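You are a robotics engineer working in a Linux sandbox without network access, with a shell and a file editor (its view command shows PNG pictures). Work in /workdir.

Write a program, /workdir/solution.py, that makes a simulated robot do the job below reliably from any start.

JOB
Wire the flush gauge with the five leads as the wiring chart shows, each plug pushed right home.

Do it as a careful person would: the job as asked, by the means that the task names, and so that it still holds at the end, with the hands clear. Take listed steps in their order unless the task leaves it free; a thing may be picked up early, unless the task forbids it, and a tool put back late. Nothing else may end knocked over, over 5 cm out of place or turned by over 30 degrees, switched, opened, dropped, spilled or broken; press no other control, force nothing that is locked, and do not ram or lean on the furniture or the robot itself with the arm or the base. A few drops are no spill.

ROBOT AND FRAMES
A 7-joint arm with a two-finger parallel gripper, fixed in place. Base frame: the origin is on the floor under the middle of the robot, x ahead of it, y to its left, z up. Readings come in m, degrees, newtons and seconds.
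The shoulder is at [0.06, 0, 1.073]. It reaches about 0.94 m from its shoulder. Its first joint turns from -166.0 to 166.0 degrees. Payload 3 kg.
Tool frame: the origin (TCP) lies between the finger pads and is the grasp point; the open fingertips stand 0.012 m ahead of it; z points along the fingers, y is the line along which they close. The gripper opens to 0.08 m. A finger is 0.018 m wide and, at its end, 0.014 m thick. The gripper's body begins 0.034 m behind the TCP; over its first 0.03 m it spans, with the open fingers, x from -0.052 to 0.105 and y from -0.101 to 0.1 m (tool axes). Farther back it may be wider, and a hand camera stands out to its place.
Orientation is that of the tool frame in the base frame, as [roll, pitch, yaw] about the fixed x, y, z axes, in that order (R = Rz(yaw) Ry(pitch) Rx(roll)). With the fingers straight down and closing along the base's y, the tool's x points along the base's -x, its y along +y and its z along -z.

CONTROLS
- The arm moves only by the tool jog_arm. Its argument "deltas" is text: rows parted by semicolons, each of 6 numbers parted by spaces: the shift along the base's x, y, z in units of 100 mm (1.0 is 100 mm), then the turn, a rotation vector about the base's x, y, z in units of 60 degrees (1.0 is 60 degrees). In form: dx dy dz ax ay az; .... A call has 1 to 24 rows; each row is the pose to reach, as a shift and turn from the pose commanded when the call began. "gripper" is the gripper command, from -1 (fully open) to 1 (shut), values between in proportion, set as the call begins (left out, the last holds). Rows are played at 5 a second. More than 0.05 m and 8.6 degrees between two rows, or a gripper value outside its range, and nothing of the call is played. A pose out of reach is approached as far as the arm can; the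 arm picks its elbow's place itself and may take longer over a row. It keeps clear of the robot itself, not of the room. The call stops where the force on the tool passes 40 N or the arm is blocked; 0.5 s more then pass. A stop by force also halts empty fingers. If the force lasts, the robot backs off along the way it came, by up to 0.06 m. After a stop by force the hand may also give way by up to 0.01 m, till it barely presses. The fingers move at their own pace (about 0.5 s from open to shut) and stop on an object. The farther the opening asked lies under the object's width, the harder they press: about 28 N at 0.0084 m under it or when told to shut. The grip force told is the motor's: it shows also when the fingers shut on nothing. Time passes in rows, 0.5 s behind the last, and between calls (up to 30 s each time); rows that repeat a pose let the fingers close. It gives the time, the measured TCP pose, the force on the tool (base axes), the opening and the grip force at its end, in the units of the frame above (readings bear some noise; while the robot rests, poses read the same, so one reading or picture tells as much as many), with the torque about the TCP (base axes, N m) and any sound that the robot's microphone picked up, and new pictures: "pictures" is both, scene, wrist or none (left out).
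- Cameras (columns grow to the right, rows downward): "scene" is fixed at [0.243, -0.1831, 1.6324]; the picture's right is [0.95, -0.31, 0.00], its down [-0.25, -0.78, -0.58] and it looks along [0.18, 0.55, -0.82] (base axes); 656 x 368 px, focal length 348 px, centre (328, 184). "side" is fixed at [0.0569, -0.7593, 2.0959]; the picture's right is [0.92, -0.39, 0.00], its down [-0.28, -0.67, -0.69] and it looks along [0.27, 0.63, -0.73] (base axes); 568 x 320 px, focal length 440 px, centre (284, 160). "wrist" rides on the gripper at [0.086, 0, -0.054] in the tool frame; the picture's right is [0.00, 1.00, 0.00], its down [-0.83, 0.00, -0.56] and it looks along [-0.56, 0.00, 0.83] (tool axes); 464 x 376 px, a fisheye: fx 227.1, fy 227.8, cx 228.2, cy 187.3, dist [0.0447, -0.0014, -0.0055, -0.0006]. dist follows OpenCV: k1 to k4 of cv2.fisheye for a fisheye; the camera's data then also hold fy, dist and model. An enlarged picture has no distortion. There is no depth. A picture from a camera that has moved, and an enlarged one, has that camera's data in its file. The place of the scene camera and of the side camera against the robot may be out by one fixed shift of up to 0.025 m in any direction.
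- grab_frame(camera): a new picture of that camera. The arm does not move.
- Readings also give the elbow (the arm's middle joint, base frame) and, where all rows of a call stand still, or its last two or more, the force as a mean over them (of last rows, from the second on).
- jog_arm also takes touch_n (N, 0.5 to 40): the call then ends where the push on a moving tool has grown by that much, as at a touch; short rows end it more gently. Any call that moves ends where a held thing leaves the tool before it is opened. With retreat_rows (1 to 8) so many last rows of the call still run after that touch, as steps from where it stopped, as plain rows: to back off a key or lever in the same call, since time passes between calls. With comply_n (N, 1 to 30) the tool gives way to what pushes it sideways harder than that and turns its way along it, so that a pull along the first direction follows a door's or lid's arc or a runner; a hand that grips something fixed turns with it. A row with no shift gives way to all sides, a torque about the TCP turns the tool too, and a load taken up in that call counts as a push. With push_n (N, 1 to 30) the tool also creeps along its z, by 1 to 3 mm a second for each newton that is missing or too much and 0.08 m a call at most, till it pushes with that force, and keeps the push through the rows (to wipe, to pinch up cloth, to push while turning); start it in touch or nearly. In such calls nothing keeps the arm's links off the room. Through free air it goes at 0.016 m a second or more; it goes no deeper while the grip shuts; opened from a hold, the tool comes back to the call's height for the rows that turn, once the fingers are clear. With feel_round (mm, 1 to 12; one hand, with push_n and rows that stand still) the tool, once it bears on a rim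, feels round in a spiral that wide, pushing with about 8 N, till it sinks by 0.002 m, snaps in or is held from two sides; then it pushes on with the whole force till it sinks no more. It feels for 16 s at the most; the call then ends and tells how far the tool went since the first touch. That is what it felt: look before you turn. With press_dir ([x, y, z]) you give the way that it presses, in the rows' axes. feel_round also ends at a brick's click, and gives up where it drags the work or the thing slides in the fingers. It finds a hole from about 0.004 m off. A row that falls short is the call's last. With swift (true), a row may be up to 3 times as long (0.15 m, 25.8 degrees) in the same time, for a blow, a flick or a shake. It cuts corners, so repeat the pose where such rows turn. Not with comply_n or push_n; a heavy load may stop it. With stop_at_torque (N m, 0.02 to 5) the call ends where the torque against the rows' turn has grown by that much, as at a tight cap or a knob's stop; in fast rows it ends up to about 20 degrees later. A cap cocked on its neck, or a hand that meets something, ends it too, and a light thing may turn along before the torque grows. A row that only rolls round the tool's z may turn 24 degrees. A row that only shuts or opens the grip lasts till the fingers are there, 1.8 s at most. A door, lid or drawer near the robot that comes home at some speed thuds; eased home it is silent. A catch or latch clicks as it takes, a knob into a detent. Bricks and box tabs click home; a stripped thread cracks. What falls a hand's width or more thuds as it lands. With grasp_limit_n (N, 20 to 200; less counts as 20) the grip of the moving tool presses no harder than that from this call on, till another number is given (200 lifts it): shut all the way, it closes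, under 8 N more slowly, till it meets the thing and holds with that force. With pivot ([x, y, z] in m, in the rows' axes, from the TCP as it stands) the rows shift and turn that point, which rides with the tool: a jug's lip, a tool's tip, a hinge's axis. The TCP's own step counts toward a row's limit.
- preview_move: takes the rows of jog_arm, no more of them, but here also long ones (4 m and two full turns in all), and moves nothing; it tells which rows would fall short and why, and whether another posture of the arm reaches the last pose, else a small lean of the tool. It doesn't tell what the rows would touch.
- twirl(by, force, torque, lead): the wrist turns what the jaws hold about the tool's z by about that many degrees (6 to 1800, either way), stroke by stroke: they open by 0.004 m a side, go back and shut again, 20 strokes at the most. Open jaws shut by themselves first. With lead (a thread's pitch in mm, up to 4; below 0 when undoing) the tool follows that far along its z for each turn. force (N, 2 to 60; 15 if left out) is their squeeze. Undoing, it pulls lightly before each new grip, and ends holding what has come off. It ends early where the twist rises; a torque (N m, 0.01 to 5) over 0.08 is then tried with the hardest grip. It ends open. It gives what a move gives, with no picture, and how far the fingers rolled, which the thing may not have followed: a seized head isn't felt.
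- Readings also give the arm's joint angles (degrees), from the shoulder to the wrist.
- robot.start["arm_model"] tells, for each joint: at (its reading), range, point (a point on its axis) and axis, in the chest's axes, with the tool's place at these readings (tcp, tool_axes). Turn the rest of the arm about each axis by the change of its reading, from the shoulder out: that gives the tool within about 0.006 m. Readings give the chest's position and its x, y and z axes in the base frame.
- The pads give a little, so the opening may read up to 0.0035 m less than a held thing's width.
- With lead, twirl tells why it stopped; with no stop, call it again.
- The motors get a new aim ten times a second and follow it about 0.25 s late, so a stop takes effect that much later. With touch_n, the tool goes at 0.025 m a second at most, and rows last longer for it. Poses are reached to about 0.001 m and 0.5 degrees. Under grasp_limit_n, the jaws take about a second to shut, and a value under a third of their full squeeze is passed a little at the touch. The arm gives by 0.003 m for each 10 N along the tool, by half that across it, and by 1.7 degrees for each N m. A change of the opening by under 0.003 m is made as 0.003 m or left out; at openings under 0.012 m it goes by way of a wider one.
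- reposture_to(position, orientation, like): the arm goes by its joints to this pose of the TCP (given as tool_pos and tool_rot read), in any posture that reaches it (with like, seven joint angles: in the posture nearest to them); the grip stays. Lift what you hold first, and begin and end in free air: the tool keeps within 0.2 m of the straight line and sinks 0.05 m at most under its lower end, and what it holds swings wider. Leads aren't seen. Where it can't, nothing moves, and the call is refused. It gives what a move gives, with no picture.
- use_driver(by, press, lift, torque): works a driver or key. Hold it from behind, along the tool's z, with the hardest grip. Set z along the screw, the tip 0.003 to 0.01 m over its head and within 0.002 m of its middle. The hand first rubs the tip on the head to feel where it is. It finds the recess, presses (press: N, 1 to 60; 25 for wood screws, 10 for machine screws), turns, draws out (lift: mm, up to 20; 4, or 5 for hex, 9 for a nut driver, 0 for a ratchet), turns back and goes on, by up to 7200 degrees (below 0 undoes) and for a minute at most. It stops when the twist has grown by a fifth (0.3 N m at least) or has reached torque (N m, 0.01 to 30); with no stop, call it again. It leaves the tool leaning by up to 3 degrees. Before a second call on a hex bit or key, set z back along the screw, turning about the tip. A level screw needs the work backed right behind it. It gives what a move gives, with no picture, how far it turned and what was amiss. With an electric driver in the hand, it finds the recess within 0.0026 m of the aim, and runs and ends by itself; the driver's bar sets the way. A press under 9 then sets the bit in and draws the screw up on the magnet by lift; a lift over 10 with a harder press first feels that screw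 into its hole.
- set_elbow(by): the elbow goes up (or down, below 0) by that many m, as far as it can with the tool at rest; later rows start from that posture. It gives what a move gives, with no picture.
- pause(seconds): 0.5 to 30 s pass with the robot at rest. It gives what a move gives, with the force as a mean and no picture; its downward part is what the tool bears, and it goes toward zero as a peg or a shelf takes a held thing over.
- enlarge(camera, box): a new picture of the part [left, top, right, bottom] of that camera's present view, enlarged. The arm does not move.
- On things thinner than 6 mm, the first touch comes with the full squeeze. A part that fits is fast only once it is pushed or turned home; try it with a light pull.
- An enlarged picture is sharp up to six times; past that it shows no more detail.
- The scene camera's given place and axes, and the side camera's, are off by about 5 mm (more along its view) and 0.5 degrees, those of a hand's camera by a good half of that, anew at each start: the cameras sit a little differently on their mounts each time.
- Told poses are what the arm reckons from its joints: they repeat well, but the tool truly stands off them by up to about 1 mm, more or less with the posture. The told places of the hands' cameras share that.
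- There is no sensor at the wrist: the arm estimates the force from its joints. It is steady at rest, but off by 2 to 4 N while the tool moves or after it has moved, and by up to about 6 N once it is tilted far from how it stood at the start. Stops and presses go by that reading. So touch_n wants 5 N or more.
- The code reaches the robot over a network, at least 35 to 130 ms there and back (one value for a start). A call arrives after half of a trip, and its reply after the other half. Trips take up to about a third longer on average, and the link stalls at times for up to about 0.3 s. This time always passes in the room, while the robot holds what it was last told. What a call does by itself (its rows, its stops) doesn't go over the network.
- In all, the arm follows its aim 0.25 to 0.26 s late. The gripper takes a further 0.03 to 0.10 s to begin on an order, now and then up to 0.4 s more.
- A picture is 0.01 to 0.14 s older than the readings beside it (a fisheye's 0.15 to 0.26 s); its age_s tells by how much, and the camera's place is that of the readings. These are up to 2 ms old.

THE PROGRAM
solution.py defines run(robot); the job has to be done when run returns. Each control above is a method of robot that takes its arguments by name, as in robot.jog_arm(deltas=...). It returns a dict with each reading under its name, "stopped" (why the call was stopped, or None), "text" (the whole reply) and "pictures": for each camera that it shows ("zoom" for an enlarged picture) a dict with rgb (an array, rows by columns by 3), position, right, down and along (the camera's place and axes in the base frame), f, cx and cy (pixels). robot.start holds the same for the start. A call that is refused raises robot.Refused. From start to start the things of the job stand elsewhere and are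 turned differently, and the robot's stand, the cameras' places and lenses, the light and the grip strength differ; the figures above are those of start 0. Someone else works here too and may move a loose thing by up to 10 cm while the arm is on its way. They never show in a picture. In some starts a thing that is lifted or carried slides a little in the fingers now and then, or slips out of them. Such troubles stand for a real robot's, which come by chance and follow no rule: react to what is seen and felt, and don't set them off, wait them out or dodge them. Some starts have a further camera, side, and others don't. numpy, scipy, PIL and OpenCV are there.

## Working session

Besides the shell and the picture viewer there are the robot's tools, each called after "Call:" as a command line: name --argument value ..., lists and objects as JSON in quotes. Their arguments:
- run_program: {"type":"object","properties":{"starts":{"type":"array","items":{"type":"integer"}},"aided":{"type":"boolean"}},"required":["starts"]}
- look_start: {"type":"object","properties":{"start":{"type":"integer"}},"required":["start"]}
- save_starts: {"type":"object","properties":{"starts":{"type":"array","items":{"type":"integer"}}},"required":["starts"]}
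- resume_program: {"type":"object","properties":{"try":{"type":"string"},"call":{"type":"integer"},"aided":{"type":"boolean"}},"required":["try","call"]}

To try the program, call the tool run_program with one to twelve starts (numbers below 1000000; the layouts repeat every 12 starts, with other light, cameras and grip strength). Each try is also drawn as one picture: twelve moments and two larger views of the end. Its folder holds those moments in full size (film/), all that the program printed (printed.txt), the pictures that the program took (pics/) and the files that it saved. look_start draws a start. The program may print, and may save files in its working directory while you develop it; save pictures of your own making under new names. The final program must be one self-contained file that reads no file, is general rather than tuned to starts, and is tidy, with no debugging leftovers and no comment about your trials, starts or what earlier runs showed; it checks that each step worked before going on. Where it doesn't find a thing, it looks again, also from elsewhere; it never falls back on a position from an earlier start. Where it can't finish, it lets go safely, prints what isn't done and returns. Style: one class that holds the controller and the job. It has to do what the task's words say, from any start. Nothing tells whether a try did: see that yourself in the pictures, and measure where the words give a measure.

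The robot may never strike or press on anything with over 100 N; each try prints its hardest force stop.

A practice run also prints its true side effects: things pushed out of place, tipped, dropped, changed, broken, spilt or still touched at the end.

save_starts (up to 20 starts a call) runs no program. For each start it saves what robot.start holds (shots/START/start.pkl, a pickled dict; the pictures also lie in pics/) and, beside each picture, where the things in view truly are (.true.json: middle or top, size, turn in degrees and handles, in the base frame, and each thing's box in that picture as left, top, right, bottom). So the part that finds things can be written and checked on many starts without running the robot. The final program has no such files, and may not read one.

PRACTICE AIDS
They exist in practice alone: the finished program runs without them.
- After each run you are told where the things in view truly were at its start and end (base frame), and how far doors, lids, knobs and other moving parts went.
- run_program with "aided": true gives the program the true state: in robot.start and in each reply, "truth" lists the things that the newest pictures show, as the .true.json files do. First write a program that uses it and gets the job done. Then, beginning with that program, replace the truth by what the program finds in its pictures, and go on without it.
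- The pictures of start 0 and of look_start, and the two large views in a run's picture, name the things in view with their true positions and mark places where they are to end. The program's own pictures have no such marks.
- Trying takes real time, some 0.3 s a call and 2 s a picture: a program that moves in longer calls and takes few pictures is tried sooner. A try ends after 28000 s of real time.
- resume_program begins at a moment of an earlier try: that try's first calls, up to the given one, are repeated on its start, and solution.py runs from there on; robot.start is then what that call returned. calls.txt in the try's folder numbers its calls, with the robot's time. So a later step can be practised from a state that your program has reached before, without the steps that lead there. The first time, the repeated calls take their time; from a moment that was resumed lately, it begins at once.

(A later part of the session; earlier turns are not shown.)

```bash
cd /workdir; cat src/10_motion.py; cat src/40_plan.py
```

```text
class GaugeWirer:
    """The controller and the job. A step that does not work raises RuntimeError."""

    def __init__(self, robot):
        self.robot = robot
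        self.shoulder = np.add(robot.start['chest position'], robot.start['arm_model']['point'][1])
        self.reply = self.position = self.axes = self.width = None
        self.heading = self.lean = self.roll = 0.0
        self.camera_error = np.zeros(6)
        self.origin = self.facing = self.frame = None
        self.wiring, self.plugged, self.cords = {}, {}, {}
        self.loose, self.suspects = [], {}
        self.tried, self.landings = ({colour: [] for colour in COLOURS} for _ in range(2))
        self.in_doubt = self.snapped = False
        self.note(robot.start)
        self.lens = self.look()

    # ------------------------------------------------------------------ moving

    def note(self, reply):
        """Takes over the readings of a reply. A plug that pops out puts all plugs in doubt."""
        self.reply, self.position, self.width = reply, np.array(reply['tool_pos'], float), reply['gripper_width']
        self.axes = Rotation.from_euler('xyz', reply['tool_rot'], degrees=True).as_matrix()
        heading, self.roll, pitch = Rotation.from_matrix(self.axes * (-1.0, 1.0, -1.0)).as_euler('ZXY', degrees=True)
        self.heading, self.lean = self.heading + wrap(heading - self.heading), -pitch
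        sounds = reply.get('heard') or ''
        self.snapped |= 'snap' in sounds
        self.in_doubt |= 'pop' in sounds

    def pose(self):
        return self.position, self.heading, self.lean, self.roll

    def rows(self, poses):
        """Poses as rows from the present pose."""
        rows = []
        for position, *angles in poses:
            turn = Rotation.from_matrix(attitude(*angles) @ self.axes.T).as_rotvec(degrees=True)
            rows.append(' '.join('%.5f' % value for value in np.r_[(position - self.position) * 10.0, turn / 60.0]))
        return '; '.join(rows)

    def follow(self, poses, **options):
        """Goes through poses; tells whether it got to the last without being stopped."""
        poses = [pose for leg in zip([self.pose()] + poses, poses + poses[-1:]) for pose in between(*leg, 0.046)]
        while poses:
            self.note(self.robot.jog_arm(deltas=self.rows(poses[:24]), pictures='none', **options))
            if self.reply['stopped'] or 'out of reach' in self.reply['text']:
                return False
            poses = poses[23:] if len(poses) > 24 else []
        return True

    def move(self, pose, step=0.035, **options):
        """Goes straight to a pose; tells whether it got there."""
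        return self.follow(between(self.pose(), pose, step), **options)

    def move_by(self, shift, step=0.035, **options):
        return self.move((self.position + shift, *self.pose()[1:]), step, **options)

    def nudge(self, shift, count=3, **options):
        """Holds a shift from the commanded pose for some rows."""
        rows = ['%.5f %.5f %.5f 0 0 0' % tuple(shift * 10.0)] * count
        self.note(self.robot.jog_arm(deltas='; '.join(rows), pictures='none', **options))

    def grip(self, opening):
        """Sets the fingers' opening; 0 shuts them with the full squeeze."""
        self.nudge(0.0 * UP, gripper=1.0 - opening / 0.04)

    def settle(self, seconds=1.2):
        self.note(self.robot.pause(seconds=seconds))

    def rise(self, height):
        """Raises the hand to at least a height over the bench."""
        short = self.place(0.0, 0.0, height)[2] - self.position[2]
        return short < 0.005 or self.move_by(short * UP, 0.03)

    def reposture(self, pose):
        """Goes to a pose by the joints, with the elbow up; tells whether it got there."""
        azimuth = bearing(self.flange(pose))
        like = np.array([azimuth, 0.0, 0.0, 130.0, 0.0, 50.0, azimuth - pose[1]])
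        angles = Rotation.from_matrix(attitude(*pose[1:])).as_euler('xyz', degrees=True)
        try:
            reply = self.robot.reposture_to(position=pose[0].tolist(), orientation=angles.tolist(), like=like.tolist())
        except self.robot.Refused:
            return False
        self.heading = pose[1]
        self.note(reply)
        return np.linalg.norm(self.position - pose[0]) < 0.01

    def fly(self, pose):
        """Takes the hand to a high pose, if need be by way of an easy one; tells whether it got there."""
        self.rise(CLEAR_HEIGHT)
        azimuth = bearing(pose[0] - self.shoulder)
        easy = np.r_[self.shoulder[:2], pose[0][2]] + 0.45 * ahead(azimuth), azimuth, 0.0, 0.0
        return self.reposture(pose) or self.reposture(easy) and self.move(pose)

    def flange(self, pose):
        """The flange's place from the shoulder at a pose."""
        return pose[0] - HAND_LENGTH * attitude(*pose[1:])[:, 2] - self.shoulder

    def wrist(self, pose):
        """The wrist's place from the shoulder at a pose."""
        flange, along = self.flange(pose), attitude(*pose[1:])[:, 2]
        return flange - WRIST_OFFSET * unit(flange - (flange @ along) * along)

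    def unwound(self, position, heading):
        """A heading within the turn that the wrist can make at a place, and how far it is from that turn's ends."""
        middle = bearing(position - self.shoulder) + 45.0
        return middle + wrap(heading - middle), 180.0 - abs(wrap(heading - middle))

    def strain(self, pose):
        """0 where the arm holds a pose at ease, 1 at its limits."""
        flange, wrist, along = self.flange(pose), self.wrist(pose), attitude(*pose[1:])[:, 2]
        reach, radius = np.linalg.norm(wrist), np.linalg.norm(flange[:2])
        cosine = (FOREARM ** 2 + reach ** 2 - UPPER_ARM ** 2) / (2.0 * FOREARM * reach)
        slope = np.arcsin(wrist[2] / reach) - np.arccos(min(cosine, 1.0))
        bend = np.degrees(np.arctan2(along[2], along[:2] @ flange[:2] / radius) - slope)
        margins = ((FARTHEST_WRIST - reach) / 0.05, (radius - NEAREST_FLANGE) / 0.05, wrap(BACK_BEND - bend) / 8.0,
                   0.2 + self.unwound(*pose[:2])[1] / 50.0)
        return max(1.0 - min(margins), 0.0)

    def within_reach(self, pose):
        """A pose moved out from the robot's column, or along the bench toward it, as far as the arm needs."""
        flange = self.flange(pose) * (1.0, 1.0, 0.0)
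        position = pose[0] + max(NEAREST_FLANGE - np.linalg.norm(flange), 0.0) * unit(flange)
        nearest = self.place(-BENCH_DEPTH / 2, self.in_gauge(self.shoulder)[1], self.in_gauge(position)[2])
        for share in np.arange(0.0, 1.0, 0.005):
            moved = position + share * (nearest - position), *pose[1:]
            if np.linalg.norm(self.wrist(moved)) < FARTHEST_WRIST - 0.01:
                break
        return moved

    # ------------------------------------------------------------------ looking

    @staticmethod
    def mounted(view, error):
        """A view with the camera's place and axes that follow from the tool's pose and the mounting error."""
        return changed(view, origin=view.tool_position + view.tool_axes @ (CAMERA_PLACE + error[:3]),
                       axes=CAMERA_AXES @ Rotation.from_rotvec(error[3:]).as_matrix().T @ view.tool_axes.T)

    def as_view(self, picture):
        left, _, right = np.linalg.svd(np.array([picture['right'], picture['down'], picture['along']], float))
        tool_axes = (left @ right).T @ CAMERA_AXES
        fisheye = picture.get('model') == 'fisheye'
        view = SimpleNamespace(
            rgb=picture['rgb'].astype(np.float32), opening=self.width, tool_axes=tool_axes,
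            tool_position=np.array(picture['position'], float) - tool_axes @ CAMERA_PLACE,
            focal=np.array([picture['f'], picture['fy'] if fisheye else picture['f']]),
            centre=np.array([picture['cx'], picture['cy']]) - 0.5,
            dist=np.array(picture['dist'], float) if fisheye else None)
        return self.mounted(view, self.camera_error)

    def look(self):
        """A whole picture from the hand camera."""
        return self.as_view(self.robot.grab_frame(camera='wrist')['pictures']['wrist'])

    def zoom(self, point, radius):
        """An enlarged picture of what lies within a radius of a point."""
        view = self.mounted(changed(self.lens, tool_position=self.position, tool_axes=self.axes), self.camera_error)
        size = np.array(view.rgb.shape[1::-1])
        angle = np.arctan2(radius, np.linalg.norm(point - view.origin))
        half = np.clip(view.focal[0] * angle, 38.0, size.min() / 2 - 1.0)
        middle = np.clip(project(view, point), half, size - half)
        box = np.r_[middle - half, middle + half].round().astype(int).tolist()
        return self.as_view(self.robot.enlarge(camera='wrist', box=box)['pictures']['zoom'])

    # ------------------------------------------------------------------ planning

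    def free_sockets(self, colour):
        return [left for left in self.wiring[colour] if left not in self.plugged]

    def footprint(self, plug, before, behind, margin):
        """The cells under a plug's body, made longer at its ends and wider."""
        length, width, _ = plug.shape
        corners = [(along, side * (width + margin), 0.0) for along, side in (
            (length + before, 1), (length + before, -1), (-length - behind, -1), (-length - behind, 1))]
        rows, columns = cells(self.in_gauge(plug.middle + corners @ plug_axes(plug.heading, 0.0).T))
        return cv2.fillConvexPoly(np.zeros(MAP_SHAPE, np.uint8), np.c_[columns, rows].astype(np.int32), 1) > 0

    def heights(self, plugs=()):
        """The map of how high the hand has to stay to clear the gauge, the plugs that are in and some loose plugs."""
        heights = np.full(MAP_SHAPE, -1.0, np.float32)
        for plug in plugs:
            heights[self.footprint(plug, 0.002, RELIEF, 0.002)] = 0.021
        for low, high in np.array(self.fixed_boxes()):
            rows, columns = cells(np.array([high + 0.002, low - 0.002]))
            patch = heights[rows[0]:rows[1] + 1, columns[0]:columns[1] + 1]
            patch[:] = np.maximum(patch, high[2] + 0.003)
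        return heights

    def other_leads(self, colour):
        """The cells on which the other leads lie."""
        return morph(np.any([mask for other, mask in self.cords.items() if other != colour], 0), cv2.MORPH_OPEN, 2)

    def lies_on(self, upper, lower):
        """Tells whether a lead lies on another: whether that one is seen in several pieces beside it."""
        beside = distances(self.cords[upper]) < 0.0045
        whole = self.cords[lower] | (distances(self.cords[lower]) < 0.006) & ~beside
        return sum((piece & beside & self.cords[lower]).any() for piece in blobs(whole, 300)) > 1

    def tangle(self, plug):
        """A cost for lifting a lead from under loose ones: the more, the nearer to the edge their ends would swing."""
        (depth, left, _), cost = self.in_gauge(plug.middle), 0.0
        for other in self.loose:
            untouched = other.colour != plug.colour and len(self.free_sockets(other.colour)) == 2
            if untouched and self.lies_on(other.colour, plug.colour):
                place = self.in_gauge(other.middle)
                cost += max(-place[0] - 0.15, 0.0) * (30.0 if place[0] < depth and abs(place[1] - left) < 0.3 else 10.0)
        return cost

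    def arches(self, colour):
        """The map of how far the cords are that arch over the bench from the other leads' sockets."""
        arches = np.zeros(MAP_SHAPE, bool)
        for other in {plug.colour for plug in self.plugged.values()} - {colour}:
            arches[:ARCH_ROWS] |= self.cords[other][:ARCH_ROWS]
        return distances(arches)

    def surroundings(self, plug):
        """Around a plug: the heights of other things, how far cords and their arches are, and if it is covered."""
        others = self.other_leads(plug.colour)
        own = morph(self.cords[plug.colour] & ~self.footprint(plug, 0.005, 0.04, 0.005), cv2.MORPH_OPEN, 2)
        top = (self.footprint(plug, -0.003, -0.003, -0.003)
               | self.footprint(plug, PIN, RELIEF + 0.005, 0.002 - plug.shape[1]))
        return SimpleNamespace(heights=self.heights([other for other in self.loose if other is not plug]),
                               cords=distances(others | own), arches=self.arches(plug.colour),
                               covered=(others & top).sum() > 10 and len(self.free_sockets(plug.colour)) == 2)

    def hand(self, pose, opening):
        """Points on the hand at a pose, in the gauge's frame."""
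        return self.in_gauge(pose[0]) + hand_points(round(opening, 3)) @ (self.frame @ attitude(*pose[1:])).T

    def fits(self, pose, opening, heights):
        """Tells whether the hand at a pose stays above a map of heights."""
        points = self.hand(pose, opening)
        return bool((points[:, 2] > heights[cells(points)]).all())

    def room(self, grasp, cords):
        """How far the fingertips of a grasp stay from cords."""
        points = self.hand(grasp.pose, grasp.opening)
        return cords[cells(points[points[:, 2] < points[:, 2].min() + 0.005])].min()

    def grasp_at(self, point, heading, lean, width, skew, tips):
        """A grasp on something of a width that lies askew to the hand, with the fingertips so high over the bench."""
        height = tips + 0.012 * np.cos(np.radians(lean)) + 0.009 * abs(np.sin(np.radians(lean)))
        position, angle = np.r_[point[:2], self.origin[2] + height], np.radians(skew)
        opening = (width + 0.005) / np.cos(angle) + 0.018 * np.tan(angle) + max(0.013 - width, 0.004)
        pose = position, self.unwound(position, heading)[0], lean, 0.0
        return SimpleNamespace(pose=pose, width=width, opening=opening)

    def body_grasp(self, plug, around, lean, back):
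        """The cost of a grasp on a plug's body, some way back from its middle, and that grasp; or None."""
        where = plug.middle - back * ahead(plug.heading), plug.heading, lean, 2.0 * plug.shape[1], 0.0
        grasp = self.grasp_at(*where, 0.002)
        strain = self.strain(grasp.pose)
        if strain > 1.0 or not self.fits(grasp.pose, grasp.opening, around.heights):
            return None
        room = self.room(grasp, around.cords)
        cost = 0.6 * strain ** 2 + 50.0 * max(0.006 - room, 0.0) + 0.025 * max(lean - 14.0, 0.0) + 3.5 * around.covered
        camera = self.in_gauge(grasp.pose[0] + attitude(*grasp.pose[1:]) @ CAMERA_PLACE)
        cost += 2.0 * (lean > 14.0 and around.arches[cells(camera)] < 0.035)
        if room > 0.0015:
            return cost, grasp
        return cost + 0.5 + abs(lean) / 40.0, self.grasp_at(*where, CORD_WIDTH + 0.001)

    def lined_up(self, plug, pose, left, gap, roll):
        """The pose in which a hand that took a plug at a pose holds it square to a socket, with a gap to the face."""
        held = (plug.middle - pose[0]) @ attitude(*pose[1:]) * (1.0, 0.0, 1.0)
        angles = self.facing, pose[2] - plug.pitch, roll
        return self.place(-gap - plug.shape[0], left, SOCKET_HEIGHT) - attitude(*angles) @ held, *angles

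    def plug_grasps(self, plug, around, left):
        """The grasps with which a loose plug can go into a socket, with their costs."""
        for lean, back in itertools.product((14.0, 7.0, 21.0, 28.0, 0.0), (0.003, 0.007, 0.0, 0.012)):
            found = self.body_grasp(plug, around, lean, back)
            if not found:
                continue
            cost, grasp = found
            homes = [self.lined_up(plug, grasp.pose, left, 0.0, roll)
                     for roll in ((0.0, 6.0, 12.0, -6.0, -12.0) if plug.shape == ROUND else (0.0,))]
            homes = [(self.strain(home) ** 2 + 0.01 * abs(home[3]), home) for home in homes]
            for extra, home in sorted(homes, key=FIRST):
                if extra < 1.2 and self.fits(home, grasp.opening, around.heights):
                    extra += 10.0 * max(extra - 0.9, 0.0) + 0.004 * abs(lean - 12.0) + 15.0 * abs(back - 0.003)
                    yield cost + extra, changed(grasp, socket=left, roll=home[3])
                    break

    def cord_grasps(self, colour):
        """The grasps on a lead's cord, with their costs. Before the gauge the fingers stand off centre."""
        heights, others, grid = self.heights(self.loose), distances(self.other_leads(colour)), self.map_grid()
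        headings = self.facing + np.arange(0.0, 360.0, 15.0)
        places, angles = centre_line(self.cords[colour])
        for k in np.unique(places // 8, axis=0, return_index=True)[1]:
            point, course = grid[tuple(places[k])], self.facing + angles[k]
            aside = max(self.in_gauge(point)[0] + 0.024, 0.0)
            for heading, lean in itertools.product(headings[askew(headings, course) < 40.0], (0.0, -18.0, 18.0)):
                skew = askew(heading, course)
                grasp = self.grasp_at(point - aside * self.frame[0], heading, lean, CORD_WIDTH, skew, 0.0)
                grasp = changed(grasp, opening=grasp.opening + 2.0 * aside)
                if aside < 0.025 and self.fits(grasp.pose, grasp.opening, heights) and self.strain(grasp.pose) < 1.0:
                    yield (0.6 * self.strain(grasp.pose) ** 2 + (skew / 55.0) ** 2 + 0.01 * abs(lean)
                           + 20.0 * aside + 3.0 / (1.0 + (self.room(grasp, others) / 0.003) ** 2)), grasp

    def crowding(self, colour, middles, headings):
        """A cost for each place where a plug might be laid, for being near other leads, the gauge or an edge."""
        others = distances(self.other_leads(colour))
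        clear = np.min([others[cells(self.in_gauge(middles + along * ahead(headings)))]
                        for along in (-0.03, 0.0, 0.03)], 0)
        depths, lefts, _ = self.in_gauge(middles).T
        radii = np.linalg.norm((middles - self.shoulder)[:, :2], axis=1)
        return (1.5 * np.exp(-clear / 0.02) + 25.0 * (abs(depths + 0.175) - 0.045).clip(0.0)
                + 40.0 * (abs(lefts) - 0.55).clip(0.0) + 12.0 * (abs(radii - 0.55) - 0.19).clip(0.0))

    def lay_line(self, plug):
        """The poses through which a hanging lead is laid along the bench, so that its far plug comes to lie as given.

        The hand lets the tip down and goes round it on an arc, which keeps the cord just taut. It heads along the line
        as far as the wrist turns, which lays a flat plug on its face.
        """
        over = np.r_[plug.middle[:2], self.origin[2]] + 0.045 * ahead(plug.heading)
        heading = max(self.facing + wrap(plug.heading + 180.0 - self.facing), bearing(over - self.shoulder) - 100.0)
        angles = np.radians(np.arange(12.0, 60.0, 6.0))
        arc = zip(HANG * np.sin(angles) - HANG_BACK, HANG * np.cos(angles))
        return [(over + HANG_BACK * ahead(heading) - along * ahead(plug.heading) + height * UP, heading, 14.0, 0.0)
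                for along, height in [(0.0, LIFT), (0.0, HANG - 0.005), *arc, (0.43, 0.27)]]

    def ease(self, plug, lefts):
        """The cost of taking a plug to one of some sockets, should it come to lie a little nearer the gauge."""
        around = SimpleNamespace(heights=self.heights(), cords=np.ones(MAP_SHAPE), arches=self.arches(plug.colour),
                                 covered=False)
        plug = changed(plug, middle=plug.middle + 0.03 * self.frame[0])
        return min([3.0] + [cost for left in lefts for cost, _ in self.plug_grasps(plug, around, left)])

    def landing(self, colour, left):
        """The cost of the best place for a lead's far plug while the other goes into a socket, and the plug there.

        Each place where it was laid before adds a cost, a high one where it could not be taken afterwards.
        """
        middles = self.map_grid()[250:400:10, ::10].reshape(-1, 3)
        depths, sideways, _ = (self.in_gauge(middles) - (-0.12, left, 0.0)).T
        headings = self.facing + np.copysign(90.0, sideways)
        other, = set(self.wiring[colour]) - {left}
        costs = (self.crowding(colour, middles, headings) + 30.0 * (np.hypot(depths, sideways) - 0.45).clip(0.0)
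                 + 20.0 * (0.4 - abs(sideways)).clip(0.0) ** 2 + 0.5 * (sideways * (other - left) < 0.0)
                 + 0.7 * (colour == 'black') * (sideways > 0.0))
        for middle, weight in self.landings[colour]:
            costs += weight * np.exp(-(np.linalg.norm(middles - middle, axis=1) / 0.12) ** 2)
        options = []
        for k in np.argsort(costs):
            plug = new_plug(colour, middles[k], headings[k])
            if self.strain(self.lay_line(plug)[0]) < 0.75:
                options.append((costs[k] + self.ease(plug, [other]), plug))
                if len(options) > 60 or min(options, key=FIRST)[0] < costs[k] + 0.3:
                    break
        return min(options, key=FIRST)

    def out_of_reach(self, colour, places, spare):
        """A cost for each place to which a lead that has a plug in does not reach with some length to spare."""
        return sum(30.0 * (np.linalg.norm(places - self.place(-0.12, left, 0.0), axis=1) + spare - 0.45).clip(0.0)
                   for left in self.wiring[colour] if left in self.plugged)

    def drag_goal(self, plug, pose):
        """The pose to which a cord is drawn from a pose, so that the plug that trails it ends where it can be taken."""
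        level = np.r_[pose[0][:2], plug.middle[2]]
        goals = plane_grid(level, *self.frame[:2], 0.24, 0.12, 0.02).reshape(-1, 3)
        length, middles = np.linalg.norm(plug.middle - level), plug.middle
        for share in np.linspace(0.0, 1.0, 25):
            places = level + share * (goals - level)
            middles = places + length * unit(middles - places)
        stiffness = np.clip(1.1 - length / 0.22, 0.0, 1.0)
        straight = np.copysign(length, (plug.middle - level) @ ahead(pose[1])) * ahead(pose[1])
        middles = goals + length * unit(stiffness * straight + (1.0 - stiffness) * (middles - goals))
        headings, ways = bearing(middles - goals), np.linalg.norm(goals - level, axis=1)
        costs = (self.crowding(plug.colour, middles, headings) + self.out_of_reach(plug.colour, goals, length)
                 + 8.0 * abs(ways - 0.14) ** 2 + 40.0 * (abs(self.in_gauge(goals)[:, 0] + 0.2) - 0.08).clip(0.0)
                 + 2.0 * (np.linalg.norm(middles - plug.middle, axis=1) < 0.04)
                 + 2.0 * ((goals - level) @ unit(plug.middle - level) > 0.2 * ways))
        options, heights = [(np.inf, pose)], self.heights()
        for k in np.argsort(costs):
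            goal = pose[0] + goals[k] - level, pose[1], 0.0, 0.0
            if len(options) < 30 and self.strain(goal) < 0.9 and all(
                    self.fits(raised(passed, 0.01), 0.03, heights) for passed in between(pose, goal, 0.01)):
                trailed = new_plug(plug.colour, middles[k], headings[k])
                options.append((costs[k] + self.ease(trailed, self.free_sockets(plug.colour)), goal))
        return min(options, key=FIRST)[1]

    def cord_options(self, colour, left):
        """The steps that move a lead by its cord: a drag from just behind a plug, else a fetch for a socket."""
        tries = len(self.tried[colour])
        for cost, grasp in self.cord_grasps(colour):
            far, plug = min([(0.25, None)] + [(np.linalg.norm(plug.middle - grasp.pose[0]), plug)
                                              for plug in self.loose if plug.colour == colour], key=FIRST)
            if plug:
                drawn = self.place(-0.25, *self.in_gauge(grasp.pose[0])[1:]), grasp.pose[1], 0.0, 0.0
                hemmed = min(self.strain(drawn), 1.0)
                yield cost + 4.0 * abs(far - 0.08) + 0.7 * hemmed + 0.15 * tries, self.drag, plug, grasp
            if left is not None:
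                yield cost + 3.0 * far + 1.5, self.fetch, new_plug(colour, *grasp.pose[:2]), changed(grasp, socket=left)

    def options(self, colour):
        """The steps that can come next for a lead: cost, method, plug and grasp.

        A lead that is begun is finished first. Of the others, those come first that have to be moved by their cords,
        then the one with flat plugs, then those nearest the gauge, which the plugs that are in would hem in.
        """
        free = self.free_sockets(colour)
        plugs = [(plug, self.surroundings(plug)) for plug in self.loose if plug.colour == colour]
        direct = [(cost, self.connect, plug, grasp) for (plug, around), left in itertools.product(plugs, free)
                  for cost, grasp in self.plug_grasps(plug, around, left)]
        awkward = min([np.inf] + [option[0] for option in direct]) > 2.0 or len(self.tried[colour]) > 1
        if len(free) < 2:
            seated = [(left, self.plugged[left]) for left in self.wiring[colour] if left in self.plugged]
            options = direct + [(-3.0 if left in self.suspects else 2.5, self.replug, plug, plug.grasp)
                                for left, plug in seated if free or left in self.suspects]
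            if free and awkward:
                options += [(1.5 + cost, *option) for cost, *option in self.cord_options(colour, None)]
            return options
        landings = {left: self.landing(colour, left)[0] for left in free}
        distance = np.median(np.r_[0.2, np.nonzero(self.cords[colour])[0] * MAP_STEP])
        rank = 10.0 + 8.0 * distance - 3.0 * (colour == 'black')
        tangles = {id(plug): self.tangle(plug) for plug, _ in plugs}
        options = [(rank + cost + tangles[id(plug)] + landings[grasp.socket], step, plug, grasp)
                   for cost, step, plug, grasp in direct]
        if awkward:
            rank = rank + 2.0 + min(landings.values()) if direct else 5.0
            left = min(landings, key=landings.get)
            options += [(rank + cost, *option) for cost, *option in self.cord_options(colour, left)]
        return options

    def choice(self):
        """The best step to come next: method, plug and grasp. A grasp that failed before is put off."""
        options = []
        for colour in sorted(self.wiring, key=lambda colour: len(self.free_sockets(colour))):
            if len(self.free_sockets(colour)) == 2 and min([np.inf] + [option[0] for option in options]) < 4.0:
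                break
            for cost, step, plug, grasp in self.options(colour):
                near = [np.linalg.norm(position - grasp.pose[0]) < 0.02 for position in self.tried[colour]]
                options.append((cost + 0.2 * len(near) + 0.7 * sum(near), step, plug, grasp))
        return min(options, key=FIRST)[1:] if options else None

    def resting_pose(self, colour):
        """A pose near by at which what is held can be laid down clear of other things, within its cord's reach."""
        level = self.grasp_at(self.position, self.heading, 14.0, self.width, 0.0, 0.002).pose[0]
        places = plane_grid(level, *self.frame[:2], 0.25, 0.25, 0.01).reshape(-1, 3)
        costs = (self.crowding(colour, places, self.heading) + self.out_of_reach(colour, places, 0.05)
                 + 2.0 * np.linalg.norm(places - level, axis=1))
        heights = self.heights()
        for place in places[np.argsort(costs)[:600]]:
            pose = place, self.heading, self.lean, 0.0
            if self.strain(pose) < 0.9 and self.fits(pose, self.width + 0.025, heights):
                return self.grasp_at(place, self.heading, self.lean, self.width, 0.0, 0.002).pose[0], *pose[1:]
        raise RuntimeError('there is no place for the %s lead' % colour)
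```

```bash
cd /workdir; cat mk.sh; cat lgs.sh; cat ed.py; cat t_gap.py; ls runs | tail -30; ls
```

```text
cd /workdir; cat src/*.py dev_rec.py exp.py $1 > solution.py; python -m pyflakes solution.py 2>/dev/null | head; python -c "import ast;ast.parse(open('solution.py').read())"
for d in runs/$1_start*; do r=$(basename $d); echo == $r; python lg.py $r | grep -v "push 0.00[5-9]\|drag_goal\| work$" | sed 's/ o[0-9]* ->/ >/; s/connect/c/; s/draw_out landing/L/; s/<G//; s/ t[0-9]* / /' | cut -c1-170 | awk '/^#[0-9]+ (c|L) /{printf "%s | ", $0; n=1; next} {if(n)print ""; n=0; print} END{if(n)print ""}'; done
def edit(p, *pairs):
    s=open(p).read()
    for a,b in pairs:
        assert s.count(a)==1,(p,a,s.count(a)); s=s.replace(a,b)
    open(p,'w').write(s)
def cut(p,a,b,new):
    s=open(p).read(); i=s.index(a); j=s.index(b,i) if b else len(s); open(p,'w').write(s[:i]+new+s[j:])
from dv import *; import sys,glob
m=src()
for d in sorted(glob.glob('runs/'+sys.argv[1])):
    run=d[5:]; call=scans(run)[-1]; R,w=state(m,run); set_plugged(m,w,plugged_at(run,call))
    if len(w.plugged)<10: continue
    out={}
    for i in range(call,len(R.calls)):
        n,kw,rep=R.calls[i]
        if 'tool_pos' in rep: w.note(rep)
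        if n=='enlarge' and kw['box'][2]-kw['box'][0]<200:
            v=w.as_view(R.rep(i)['pictures']['zoom']); c=np.array(v.rgb.shape[1::-1])/2
            left=min(w.plugged,key=lambda l:np.linalg.norm(m.project(v,w.plugged[l].middle)-c))
            w.zoom=lambda *a:v; out[left]=w.gap(left)*1000
    print(run[9:],' '.join('%5.1f'%out.get(l,99) for l in m.SOCKETS),flush=True)
040_start11
040_start8
040_start9
041_start300
041_start301
041_start302
041_start303
041_start304
041_start305
041_start306
041_start307
041_start308
041_start309
041_start310
041_start311
042_start310
043_start310
044_start310
045_start312
045_start313
045_start314
045_start315
045_start316
045_start317
045_start318
045_start319
045_start320
045_start321
045_start322
045_start323
ba.pkl
ba.py
base.py
cam.py
coarse.py
data.py
dev_rec.py
dv.py
ed.py
exp.py
exp2.py
grid.py
lg.py
lgs.sh
mk.sh
mk_rep.py
mk_s2.py
mk_sights.py
mkres.py
mkset.py
mont.py
old
pics
replay.py
runs
s2.pkl
set16.pkl
shots
showtruth.py
sights.pkl
sock.py
solution.py
src
start0
t_b.py
t_blk.py
t_c20.py
t_chart.py
t_chart0.py
t_cmp.py
t_dim.py
t_edge.py
t_edge2.py
t_edge3.py
t_edge4.py
t_fk.py
t_fl.py
t_gap.py
t_gl.py
t_i2.py
t_ins.py
t_land.py
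t_lay.py
t_m.py
t_ov.py
t_ov2.py
t_over.py
t_plan.py
t_prof.py
t_q.py
t_rf.py
t_ro.py
t_s.py
t_s2.py
t_scan.py
t_slide.py
t_v.py
t_x.py
tidy1.py
v
x_edge.py
x_hoist.py
x_ins.py
x_lay.py
x_lay2.py
x_ro.py
```

```bash
cd /workdir; cat dev_rec.py; cat t_q.py; grep -n -i "snap" runs/045_start317/log.txt | head -30; ls runs/045_start317
```

```text
import pickle as _pickle, time as _time
class _Rec:
    """dev only: records every reply"""
    def __init__(s, robot):
        s._r = robot; s.start = robot.start; s.Refused = robot.Refused; s.calls = []
    def __getattr__(s, name):
        f = getattr(s._r, name)
        def call(**kw):
            try: rep = f(**kw)
            except s._r.Refused as e:
                s.calls.append((name, kw, str(e))); _log('   ! REFUSED', name, e); raise
            s.calls.append((name, kw, _pack(rep))); return rep
        return call
    def save(s):
        _pickle.dump((_pack(s.start), s.calls), open('rec.pkl', 'wb'))
def _pack(rep):
    rep = dict(rep)
    rep['pictures'] = {k: {**p, 'rgb': cv2.imencode('.png', p['rgb'])[1].tobytes()} for k, p in (rep.get('pictures') or {}).items()}
    return rep
def _brief(rep):
    extra = [l for l in rep['text'].split('\n') if l.split(':')[0] not in ('clock','tool_pos','tool_rot','wrist_force','torque','gripper_width','gripper_force','joint angles','elbow','chest position','chest axes') and not l.startswith('joints allow')]
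    return 't %s %s %s F %s w %s %s q %s %s' % (rep['clock'], rep['tool_pos'], rep['tool_rot'], rep['wrist_force'], rep['gripper_width'], rep['gripper_force'], [int(q) for q in rep['joint angles']], extra)
np.set_printoptions(precision=4, suppress=True, linewidth=200)
from dv import *; import sys
m=src(); R,w=state(m,sys.argv[1])
for i in range(int(sys.argv[2]),int(sys.argv[3])):
    n,k,r=R.calls[i]
    if isinstance(r,str): print(i,n,r); continue
    if 'tool_pos' not in r: print(i,n); continue
    w.note(r); print(i,n[:5],'t%.0f'%r['clock'],(w.in_gauge(w.position)*1000).round(1),'h%.0f l%.0f r%.0f'%(w.heading,w.lean,w.roll),'F',r['wrist_force'],'w',r['gripper_width'],[int(q) for q in r['joint angles']],r.get('heard') or '',(r['stopped'] or '')[:45],[l[45:150] for l in r['text'].split('\n') if 'reach' in l][:1] or '')
26:   ! #125 (-18.5,-100.3,54.1) h-0 l15 F[-9.5, -3.3, 1.4] w0.0181  snap 
36:   ! #164 (-28.7,-400.4,57.3) h0 l28 F[-20.4, 0.3, 2.7] w0.018  snap 
47:   ! #202 (-26.9,209.9,55.0) h-0 l28 F[-14.7, -5.8, 0.2] w0.0137  snap 
58:   ! #239 (-20.2,98.5,53.2) h1 l12 F[-0.4, -0.1, -0.2] w0.0136 stopped in row 5: it sank and bears again, or is held from two sides; the commanded pose is now the measured one snap 
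68:   ! #282 (-27.4,-0.2,54.8) h-0 l-1 F[-18.3, -3.7, 4.1] w0.0134  snap 
79:   ! #318 (-19.9,-300.1,52.2) h-0 l6 F[-3.3, 0.0, 0.1] w0.0134 stopped in row 5: it sank and bears again, or is held from two sides; the commanded pose is now the measured one snap 
90:   ! #362 (-23.8,-50.5,55.8) h-0 l-1 F[-4.0, 1.0, 1.5] w0.0134 stopped in row 5: it sank and bears again, or is held from two sides; the commanded pose is now the measured one snap 
100:   ! #400 (-20.8,-210.4,54.4) h-1 l14 F[-1.4, -1.4, 3.0] w0.0134 stopped in row 5: it sank and bears again, or is held from two sides; the commanded pose is now the measured one snap 
111:   ! #442 (-24.0,317.8,53.9) h-0 l21 F[4.3, 0.0, 0.4] w0.0137 stopped in row 13: the force on the tool changed by as much as was asked; the commanded pose now lies on the row's line, as far along as the tool got snap 
122:   ! #477 (-20.4,48.7,52.5) h0 l6 F[-3.9, -0.5, 0.7] w0.0134 stopped in row 5: it sank and bears again, or is held from two sides; the commanded pose is now the measured one snap 
calls.txt
film
film.png
log.txt
pics
printed.txt
rec.pkl
solution.py
```

```bash
cd /workdir; python t_q.py 045_start317 436 448; echo; python t_q.py 045_start317 120 130; python t_q.py 045_start317 233 243; for d in runs/041_* runs/045_*; do grep -h " snap" $d/log.txt | sed 's/.*w0\.[0-9]* //' | cut -c1-60 | sed 's/row [0-9]*/row/'; done | sort | uniq -c
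```

```text
436 jog_a t1000 [-220.1  235.8  500.8] h90 l14 r0 F [-2.3, -1.1, 1.2] w 0.0137 [58, 11, 0, 82, 7, 74, -31]   
437 jog_a t1005 [-219.5  393.6  343.9] h90 l14 r0 F [1.5, 0.7, -0.6] w 0.0137 [64, 44, 0, 53, 6, 69, -26]   
438 jog_a t1008 [-218.3  410.4  270.5] h90 l14 r0 F [0.2, -1.1, 1.5] w 0.0137 [64, 50, 0, 54, 5, 62, -26]   
439 jog_a t1012 [-51.2 317.7  68.3] h-0 l21 r12 F [-1.4, -1.8, 1.7] w 0.0137 [70, 64, -24, 67, 16, 29, 53]   
440 jog_a t1013 [-51.4 318.1  54. ] h-0 l21 r12 F [-0.7, -1.1, 0.9] w 0.0137 [70, 66, -24, 66, 16, 29, 54]   
441 jog_a t1017 [-31.7 317.6  53.8] h0 l21 r12 F [-0.5, -1.9, 0.5] w 0.0137 [67, 69, -23, 61, 16, 31, 52]  stopped in row 15: the force on the tool chan 
442 jog_a t1020 [-24.  317.8  53.9] h-0 l21 r12 F [4.3, 0.0, 0.4] w 0.0137 [66, 70, -23, 58, 16, 33, 52] snap stopped in row 13: the force on the tool chan 
443 jog_a t1022 [-23.9 317.8  54. ] h-0 l21 r12 F [-0.8, -1.9, 1.1] w 0.0227 [66, 70, -23, 57, 16, 33, 52]   
444 jog_a t1023 [-27.2 318.1  53.5] h-0 l21 r12 F [0.0, -1.0, 0.0] w 0.0227 [66, 70, -23, 58, 16, 33, 52]   
445 jog_a t1025 [-27.1 318.  103. ] h-0 l21 r12 F [0.4, -1.5, 1.2] w 0.0227 [67, 64, -23, 62, 15, 35, 52]   
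446 jog_a t1027 [-27.4 318.3 220.7] h-0 l21 r12 F [-0.6, -0.1, 1.4] w 0.0227 [68, 53, -25, 63, 12, 44, 51]   
447 repos t1028 [-183.2  282.3  290.6] h-0 l-12 r0 F [-0.7, 0.0, 2.6] w 0.0227 [53, 38, 5, 67, 6, 80, 57]   

120 jog_a t260 [-130.4 -122.4  343.8] h90 l14 r0 F [0.4, -0.7, 0.9] w 0.018 [35, -17, -11, 137, 11, 54, -71]   
121 jog_a t262 [-129.7 -101.2  269.8] h90 l14 r0 F [0.7, 1.1, 0.5] w 0.018 [37, -10, -9, 141, 15, 43, -73]   
122 jog_a t267 [-47.4 -99.4  69.4] h0 l14 r0 F [-1.2, 0.4, 0.3] w 0.0181 [47, 27, -19, 134, 7, 7, 24]   
123 jog_a t268 [ -46.8 -100.8   54.1] h0 l14 r-0 F [-0.9, 0.7, 0.4] w 0.0181 [46, 29, -17, 133, 8, 5, 24]   
124 jog_a t272 [ -27.1 -100.1   53.9] h-0 l15 r-0 F [-1.3, -0.5, 1.1] w 0.0181 [44, 31, -16, 130, 8, 7, 23]  stopped in row 17: the force on the tool chan 
125 jog_a t275 [ -18.5 -100.3   54.1] h-0 l15 r-0 F [-9.5, -3.3, 1.4] w 0.0181 [43, 31, -16, 128, 8, 8, 23] snap  
126 jog_a t276 [ -18.6 -100.3   54. ] h-0 l15 r-0 F [-1.1, -2.8, -0.3] w 0.0181 [43, 31, -16, 128, 8, 8, 23]   
127 jog_a t277 [-17.9 -99.4  54.1] h-0 l15 r-0 F [-2.3, 0.2, -0.2] w 0.0271 [43, 31, -16, 128, 8, 8, 23]   
128 jog_a t278 [-20.9 -99.7  54.2] h-0 l15 r-0 F [-1.8, -2.2, -1.0] w 0.0271 [44, 31, -16, 129, 8, 8, 23]   
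129 jog_a t280 [-20.8 -99.6 103.7] h-0 l15 r-0 F [-1.3, 0.4, -2.4] w 0.0271 [47, 24, -20, 130, 5, 13, 24]   
233 jog_a t502 [-147.3 -179.4   15.9] h-95 l14 r0 F [0.6, 0.6, 2.6] w 0.0227 [-76, -64, 115, 137, 73, 49, 77]   
234 jog_a t503 [-147.3 -179.4   15.9] h-95 l14 r0 F [0.3, 0.6, 2.8] w 0.0136 [-76, -64, 115, 137, 73, 49, 77]   
235 jog_a t508 [-47.6 100.1  68.9] h-0 l14 r-0 F [-1.9, -0.1, -0.5] w 0.0136 [-86, -60, 124, 103, 59, 39, 11]   
236 jog_a t509 [-47.6 100.1  68.1] h-0 l14 r0 F [-0.1, -0.5, -0.5] w 0.0136 [-86, -60, 124, 103, 59, 40, 11]   
237 jog_a t511 [-47.3 100.1  54.3] h-0 l14 r0 F [-0.5, 0.3, -0.9] w 0.0136 [-87, -61, 126, 102, 60, 39, 10]   
238 jog_a t514 [-29.6  98.9  52.6] h-0 l14 r-0 F [-3.7, -1.7, 1.1] w 0.0136 [-89, -63, 126, 99, 60, 40, 10]  stopped in row 15: the force on the tool chan 
239 jog_a t518 [-20.2  98.5  53.2] h1 l12 r-0 F [-0.4, -0.1, -0.2] w 0.0136 [-91, -63, 126, 97, 60, 42, 9] snap stopped in row 5: it sank and bears again, or 
240 jog_a t519 [-20.2  98.6  53.2] h1 l12 r-0 F [0.0, 0.6, 0.3] w 0.0226 [-91, -63, 126, 97, 59, 42, 9]   
241 jog_a t520 [-21.2  98.   52.9] h1 l12 r-0 F [-0.3, 0.2, 0.9] w 0.0226 [-91, -63, 126, 97, 60, 42, 9]   
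242 jog_a t522 [-21.3  98.1 103. ] h1 l12 r-0 F [-2.9, 1.2, 1.3] w 0.0226 [-88, -59, 121, 99, 56, 45, 10]   
    199  snap 
     38 stopped in row: it sank and bears again, or is held from t
     11 stopped in row: the force on the tool changed by as much 
      1 stopped in row: the force on the tool passed its limit at
```

```bash
cd /workdir; cat mkres.py; cat exp.py | head -80; cat dv.py; python t_gap.py '045_*'
```

```text
"""python mkres.py RUN CALL SECONDS [extra.py]: builds solution.py for resume_program"""
from dv import *; import sys,os
run,call,secs=sys.argv[1],int(sys.argv[2]),float(sys.argv[3]); R=Replay(run)
v=[float(x) for x in [l for l in open(f'runs/{run}/log.txt') if l.startswith('STATE')][0].split()[1:]]
i=call-1
while 'clock' not in R.calls[i][2]: i-=1
res=dict(state=v,plugged=plugged_at(run,call),start={'arm_model':{'point':[list(map(float,p)) for p in R.start['arm_model']['point']]},'chest position':list(map(float,R.start['chest position']))})
os.system('sh mk.sh '+' '.join(sys.argv[4:]))
open('solution.py','a').write('\n_RESUME = %r\n_CAP = %f\n'%(res,R.calls[i][2]['clock']+secs)); print(res['plugged'])
print([l for l in open(f'runs/{run}/calls.txt')][call-2:call+1])

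_LOG = open('log.txt', 'w', buffering=1)
_RESUME = None
_CAP = 2400
def _log(*a): print(*a, file=_LOG)
def _mm(p, n=0): return '(' + ','.join('%.*f' % (n, v) for v in _W.in_gauge(np.array(p))*1000) + ')'
def _f(x):
    if isinstance(x, SimpleNamespace):
        d = vars(x)
        if 'middle' in d: return '<%s%s%s h%.1f p%.1f s%.2f>' % (x.colour, '|' if x.shape == ON_EDGE else '', _mm(x.middle, 1), wrap(x.heading), x.pitch, d.get('score', 0))
        if 'opening' in d and 'pose' in d: return '<G%s h%.0f l%.0f o%.0f ->%s r%.0f>' % (_mm(x.pose[0]), x.pose[1], x.pose[2], x.opening*1000, d.get('socket'), d.get('roll', 0))
        return ''
    if isinstance(x, tuple) and len(x) == 4 and isinstance(x[0], np.ndarray): return '<P%s h%.0f l%.0f r%.0f>' % (_mm(x[0], 1), *x[1:])
    if isinstance(x, (list, tuple)): return ' '.join(_f(v) for v in x)
    if isinstance(x, np.ndarray): return ''
    if isinstance(x, float): return '%.4g' % x
    return str(x)
def _truths(w, since):
    out = {}
    for name, kw, rep in w.robot.calls[since:]:
        if isinstance(rep, dict):
            for t in rep.get('truth') or []:
                if 'plug' in t['name']: out[(t['name'], tuple(np.round(t['centre'], 2)))] = t
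    return list(out.values())
def _tf(t): return '%s%s h%.0f t%s' % (t['name'][:3], _mm(t['centre']), wrap(t['yaw'] + 90), t['tilt'])
_STEPS = ('connect', 'fetch', 'replug', 'drag')
def _wrap(name):
    f = getattr(GaugeWirer, name)
    def g(self, *a, **k):
        global _W; _W = self
        n0, t0 = len(self.robot.calls), _time.process_time()
        if name == 'scan' and self.reply['clock'] > _CAP: raise RuntimeError('CAP')
        if name == 'scan' and self.wiring: _log('PLUGGED #%d' % n0, {l: (p.colour, p.grasp.pose[0].round(5).tolist(), *map(float, p.grasp.pose[1:]), float(p.grasp.width), float(p.grasp.opening)) for l, p in self.plugged.items()})
        if name in _STEPS: _log('#%d t%.0f CHOICE %s %s %s' % (n0, self.reply['clock'], name, a[0].colour, _f(a[1])))
        try: r = f(self, *a, **k)
        except RuntimeError as e:
            if not getattr(e, 'told', 0): _log('#%d-%d %s TROUBLE %s | at %s w%s' % (n0, len(self.robot.calls), name, e, _mm(self.position, 1) if self.origin is not None else '', self.width))
            e.told = 1; raise
        r_ = _f(r) if name not in ('survey_gauge', 'choice', 'read_chart') else ''
        if name == 'scan':
            T = _truths(self, n0)
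            r_ = ' '.join('%s(%.0f,%.0f,%.0f)' % (p.colour[:3], *(self.in_gauge(p.middle)[:2]*1000), wrap(p.heading)) for p in sorted(self.loose, key=lambda p: p.colour)) + ' plugged %d' % len(self.plugged)
            if self.suspects: r_ += ' SUSPECTS %s' % self.suspects
            for t in T:
                d = self.in_gauge(np.array(t['centre']))
                if d[2] > 0.04 and -0.03 < d[0] and min(abs(d[1] - l) for l in SOCKETS) < 0.004:
                    if d[0] < -0.0205 or not any(abs(d[1] - l) < 0.004 for l in self.plugged): r_ += ' ODD ' + _tf(t)
                elif not any(p.colour in t['name'] and np.linalg.norm((p.middle - t['centre'])[:2]) < 0.012 for p in self.loose): r_ += ' MISSED ' + _tf(t)
            if T:
                for p in self.loose:
                    if not any(p.colour in t['name'] and np.linalg.norm((p.middle - t['centre'])[:2]) < 0.012 for t in T): r_ += ' FALSE ' + _f(p)
        if name == 'survey_gauge': _log('STATE', *self.place(0, 0, SOCKET_HEIGHT), self.facing, *self.camera_error)
        if name == 'read_chart': r_ = str(r)
        if name == 'approach':
            if r: return r
            r_ = 'FAILED ' + _f(a[0])
        if name == 'draw_out': r_ = 'landing %s' % _mm(self.landings[a[0]][-1][0])
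        if name == 'gap':
            if abs(r) < 0.001: return r
            r_ = '%s %.1f' % (a[0], r * 1000)
        if name in ('sight', 'in_hand'):
            T = _truths(self, n0); p = r
            r_ += ' from ' + _f(a[0]) + (' TRUE ' + _tf(min(T, key=lambda t: np.linalg.norm(t['centre'] - p.middle))) if T else '')
        if name == 'side_view': r_ = 'NONE' if r is None else 'h%.0f l%.0f' % (self.heading, self.lean)
        if name in ('take', 'insert', 'tip_over', 'lay'): r_ += ' at %s F%s w%s' % (_mm(self.position, 1), self.reply['wrist_force'], self.width)
        if name in ('plug_in', 'hoist', 'aim', 'carry', 'sweep', 'finish', 'keep_hold', *_STEPS): return r
        _log('#%d-%d t%.0f cpu%.1f %s %s' % (n0, len(self.robot.calls), self.reply['clock'], _time.process_time() - t0, name, r_))
        return r
    setattr(GaugeWirer, name, g)
for _n in ('survey_gauge', 'read_chart', 'scan', 'gap', 'in_hand', 'hoist', 'choice', 'side_view', 'drag_goal', 'insert', 'tip_over', 'sight', 'aim', 'take', 'lay', 'carry', 'sweep', 'draw_out', 'enter', 'push', 'pull_out', 'finish', 'plug_in', 'put_away', 'work', *_STEPS):
    if hasattr(GaugeWirer, _n): _wrap(_n)
_note = GaugeWirer.note
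def _note2(self, reply):
    r = _note(self, reply)
    if self.origin is not None and (reply.get('stopped') or 'out of reach' in reply['text'] or reply.get('heard')):
        _log('   ! #%d %s h%.0f l%.0f F%s w%s %s %s %s' % (len(self.robot.calls) - 1, _mm(self.position, 1), self.heading, self.lean, reply['wrist_force'], self.width, reply.get('stopped') or '', reply.get('heard') or '', 'OUT OF REACH' if 'out of reach' in reply['text'] else ''))
    return r
GaugeWirer.note = _note2
def _set_plugged(w, table):
    for left, (colour, position, heading, lean, roll, width, opening) in table.items():
from replay import *; from grid import grid
import re
COL={'red':(0,0,255),'yellow':(0,220,255),'green':(0,170,0),'blue':(255,80,0),'black':(40,40,40)}
def xy(m,w,p): return tuple(int(x) for x in m.cells(w.in_gauge(p))[::-1])
def draw_map(m,w,grasp=None,photo=False,traces=True,rest=None):
    g=w.map_grid(); im=np.full(g.shape,225,np.uint8); im[w.heights()>0]=170
    if photo:
        lefts=w.in_gauge(g[0])[:,1]; st=np.array([w.in_gauge(v.origin)[1] for v in w.views]); k=abs(lefts[:,None]-st).argmin(1)
        for j,v in enumerate(w.views):
            if (k==j).any(): im[:,k==j]=np.nan_to_num(m.rectify(v,g[:,k==j]))[...,::-1].clip(0,255)
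    else:
        for c,mask in w.cords.items(): im[mask]=COL[c]
    for p in w.loose:
        a,b=[xy(m,w,p.middle+s*m.ahead(p.heading)) for s in (0,0.04)]
        cv2.arrowedLine(im,a,b,(255,0,255),1); cv2.circle(im,a,3,(255,255,255),1)
    if rest is not None:
        a,b=[xy(m,w,rest.middle+s*m.ahead(rest.heading)) for s in (-0.03,0.03)]; cv2.arrowedLine(im,a,b,(0,128,255),3)
    for pose,col in ((grasp and grasp.pose,(255,255,0)),):
        if pose is not None:
            pts=w.hand(pose,grasp.opening); im[m.cells(pts[pts[:,2]<0.075])]=col
    return im[60:480,100:1300].copy()
def truth_plugs(rep):
    return [(t['name'].split()[0],np.array(t['centre']),(t['yaw']+270)%360-180,t['tilt']) for t in rep.get('truth',[]) if 'plug' in t['name']]
def state(m,run):
    R=Replay(run); w=m.GaugeWirer(R); import os
    l=[l for f in ('log.txt','printed.txt') if os.path.exists(f'/workdir/runs/{run}/{f}') for l in open(f'/workdir/runs/{run}/{f}') if l.startswith('STATE')][0]
    v=[float(x) for x in re.findall(r'-?\d+\.?\d*(?:e-?\d+)?',l)]
    w.set_frame(np.array(v[:3])-[0,0,0.045],v[3]); w.camera_error=np.array(v[4:10])
    w.wiring={'red': (0.32, 0.05), 'yellow': (0.21, 0.1), 'green': (-0.21, -0.05), 'blue': (-0.3, 0.0), 'black': (-0.1, -0.4)}
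    return R,w
def scan_calls(R,start):
    """the four map zooms from call start on"""
    out=[]
    for i in range(start,len(R.calls)):
        n,kw,_=R.calls[i]
        if n=='enlarge' and kw['box'][2]-kw['box'][0]>200: out.append(i)
        if len(out)==4: return out
def offline_scan(m,R,w,idx,offset=0.0):
    it=iter(idx); w.views=[]
    def pose_at(i):
        while 'tool_pos' not in R.calls[i][2]: i-=1
        w.note(R.calls[i][2])
    pose_at(idx[0])
    def zoom(*a):
        i=next(it); pose_at(i); v=w.as_view(R.rep(i)['pictures']['zoom']); w.views.append(v); return v
    w.move=w.fly=lambda *a,**k: True; w.settle=lambda *a: None; w.zoom=zoom; w.in_doubt=False
    w.scan(offset)
def fg(w,g): return '<%s h%.0f l%.0f o%.0f ->%s r%.0f>'%((w.in_gauge(g.pose[0])*1000).round(),g.pose[1],g.pose[2],g.opening*1000,getattr(g,'socket',None),getattr(g,'roll',0))
def plugged_at(run,call):
    out={}
    for l in open(f'/workdir/runs/{run}/log.txt'):
        g=re.match(r'PLUGGED #(\d+) (.*)',l)
        if g and int(g.group(1))<=call: out=eval(g.group(2))
    return out
def scans(run):
    return [int(g.group(1)) for l in open(f'/workdir/runs/{run}/log.txt') for g in [re.match(r'#(\d+)-\d+ t\d+ cpu\S+ scan',l)] if g]
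def set_plugged(m,w,table):
    for left,(colour,position,heading,lean,roll,width,opening) in table.items():
        plug=m.new_plug(colour,None,w.facing)
        w.plugged[left]=m.changed(plug,middle=w.place(-plug.shape[0],left,0.045),grasp=m.SimpleNamespace(pose=(np.array(position),heading,lean,roll),width=width,opening=opening,socket=left,roll=roll))
def at_scan(m,run,call,offset=0.0):
    R,w=state(m,run); set_plugged(m,w,plugged_at(run,call)); offline_scan(m,R,w,scan_calls(R,call),offset); return R,w
def gap(m,w,pose,opening):
    pts=w.hand(pose,opening); best=(9999,)
    for lo,hi in np.array(w.fixed_boxes()):
        d=np.linalg.norm(np.maximum(np.maximum(lo-pts,pts-hi),0),axis=1); k=d.argmin()
        if d[k]*1000<best[0]: best=(round(float(d[k])*1000,1),(m.hand_points(round(opening,3))[k]*1000).round(),(pts[k]*1000).round())
    return best
312  99.0  99.0  99.0  99.0  99.0  99.0  99.0  99.0  99.0  99.0
313  -0.9  -0.4  -0.7  -0.7  -0.4  -0.4  -0.0  -0.7  -0.5  -0.0
314  -0.4  -1.1  -1.0  -0.7  -1.0  -0.7  -0.4  -1.0  -0.7   0.1
315  -0.1  -0.4  -0.0  -0.0   0.5  -0.4   0.3  -0.4  -0.5  -0.0
316  -0.7  -1.0  -0.7  -0.7  -0.5  -0.7  -0.0  -0.5   0.2   0.6
317   1.0  -0.4  -0.4  -0.4   0.1  -0.4   0.0  -0.7  -0.4  -0.4
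318   0.6  -0.1   0.3   0.5  -0.1  -0.1   0.6  -0.4  -0.1   0.7
319   0.3  -0.0   0.3  -0.4   0.0  -0.1   0.9  -0.4  -0.8   0.0
320  -0.4   0.5  -0.4  -0.1  -0.4  -0.3   0.0  -0.4  -0.5   0.3
321   0.9  -0.4   0.5   0.3  -0.4   0.1   0.6   0.2  -0.5   0.5
322   0.3  -0.1  -0.1  -0.7   0.9  -0.1   0.6  -0.4   0.3   0.9
323  -1.0  -0.3   0.0   0.3   0.0   0.0   0.3  -0.1  -0.4   0.3
```

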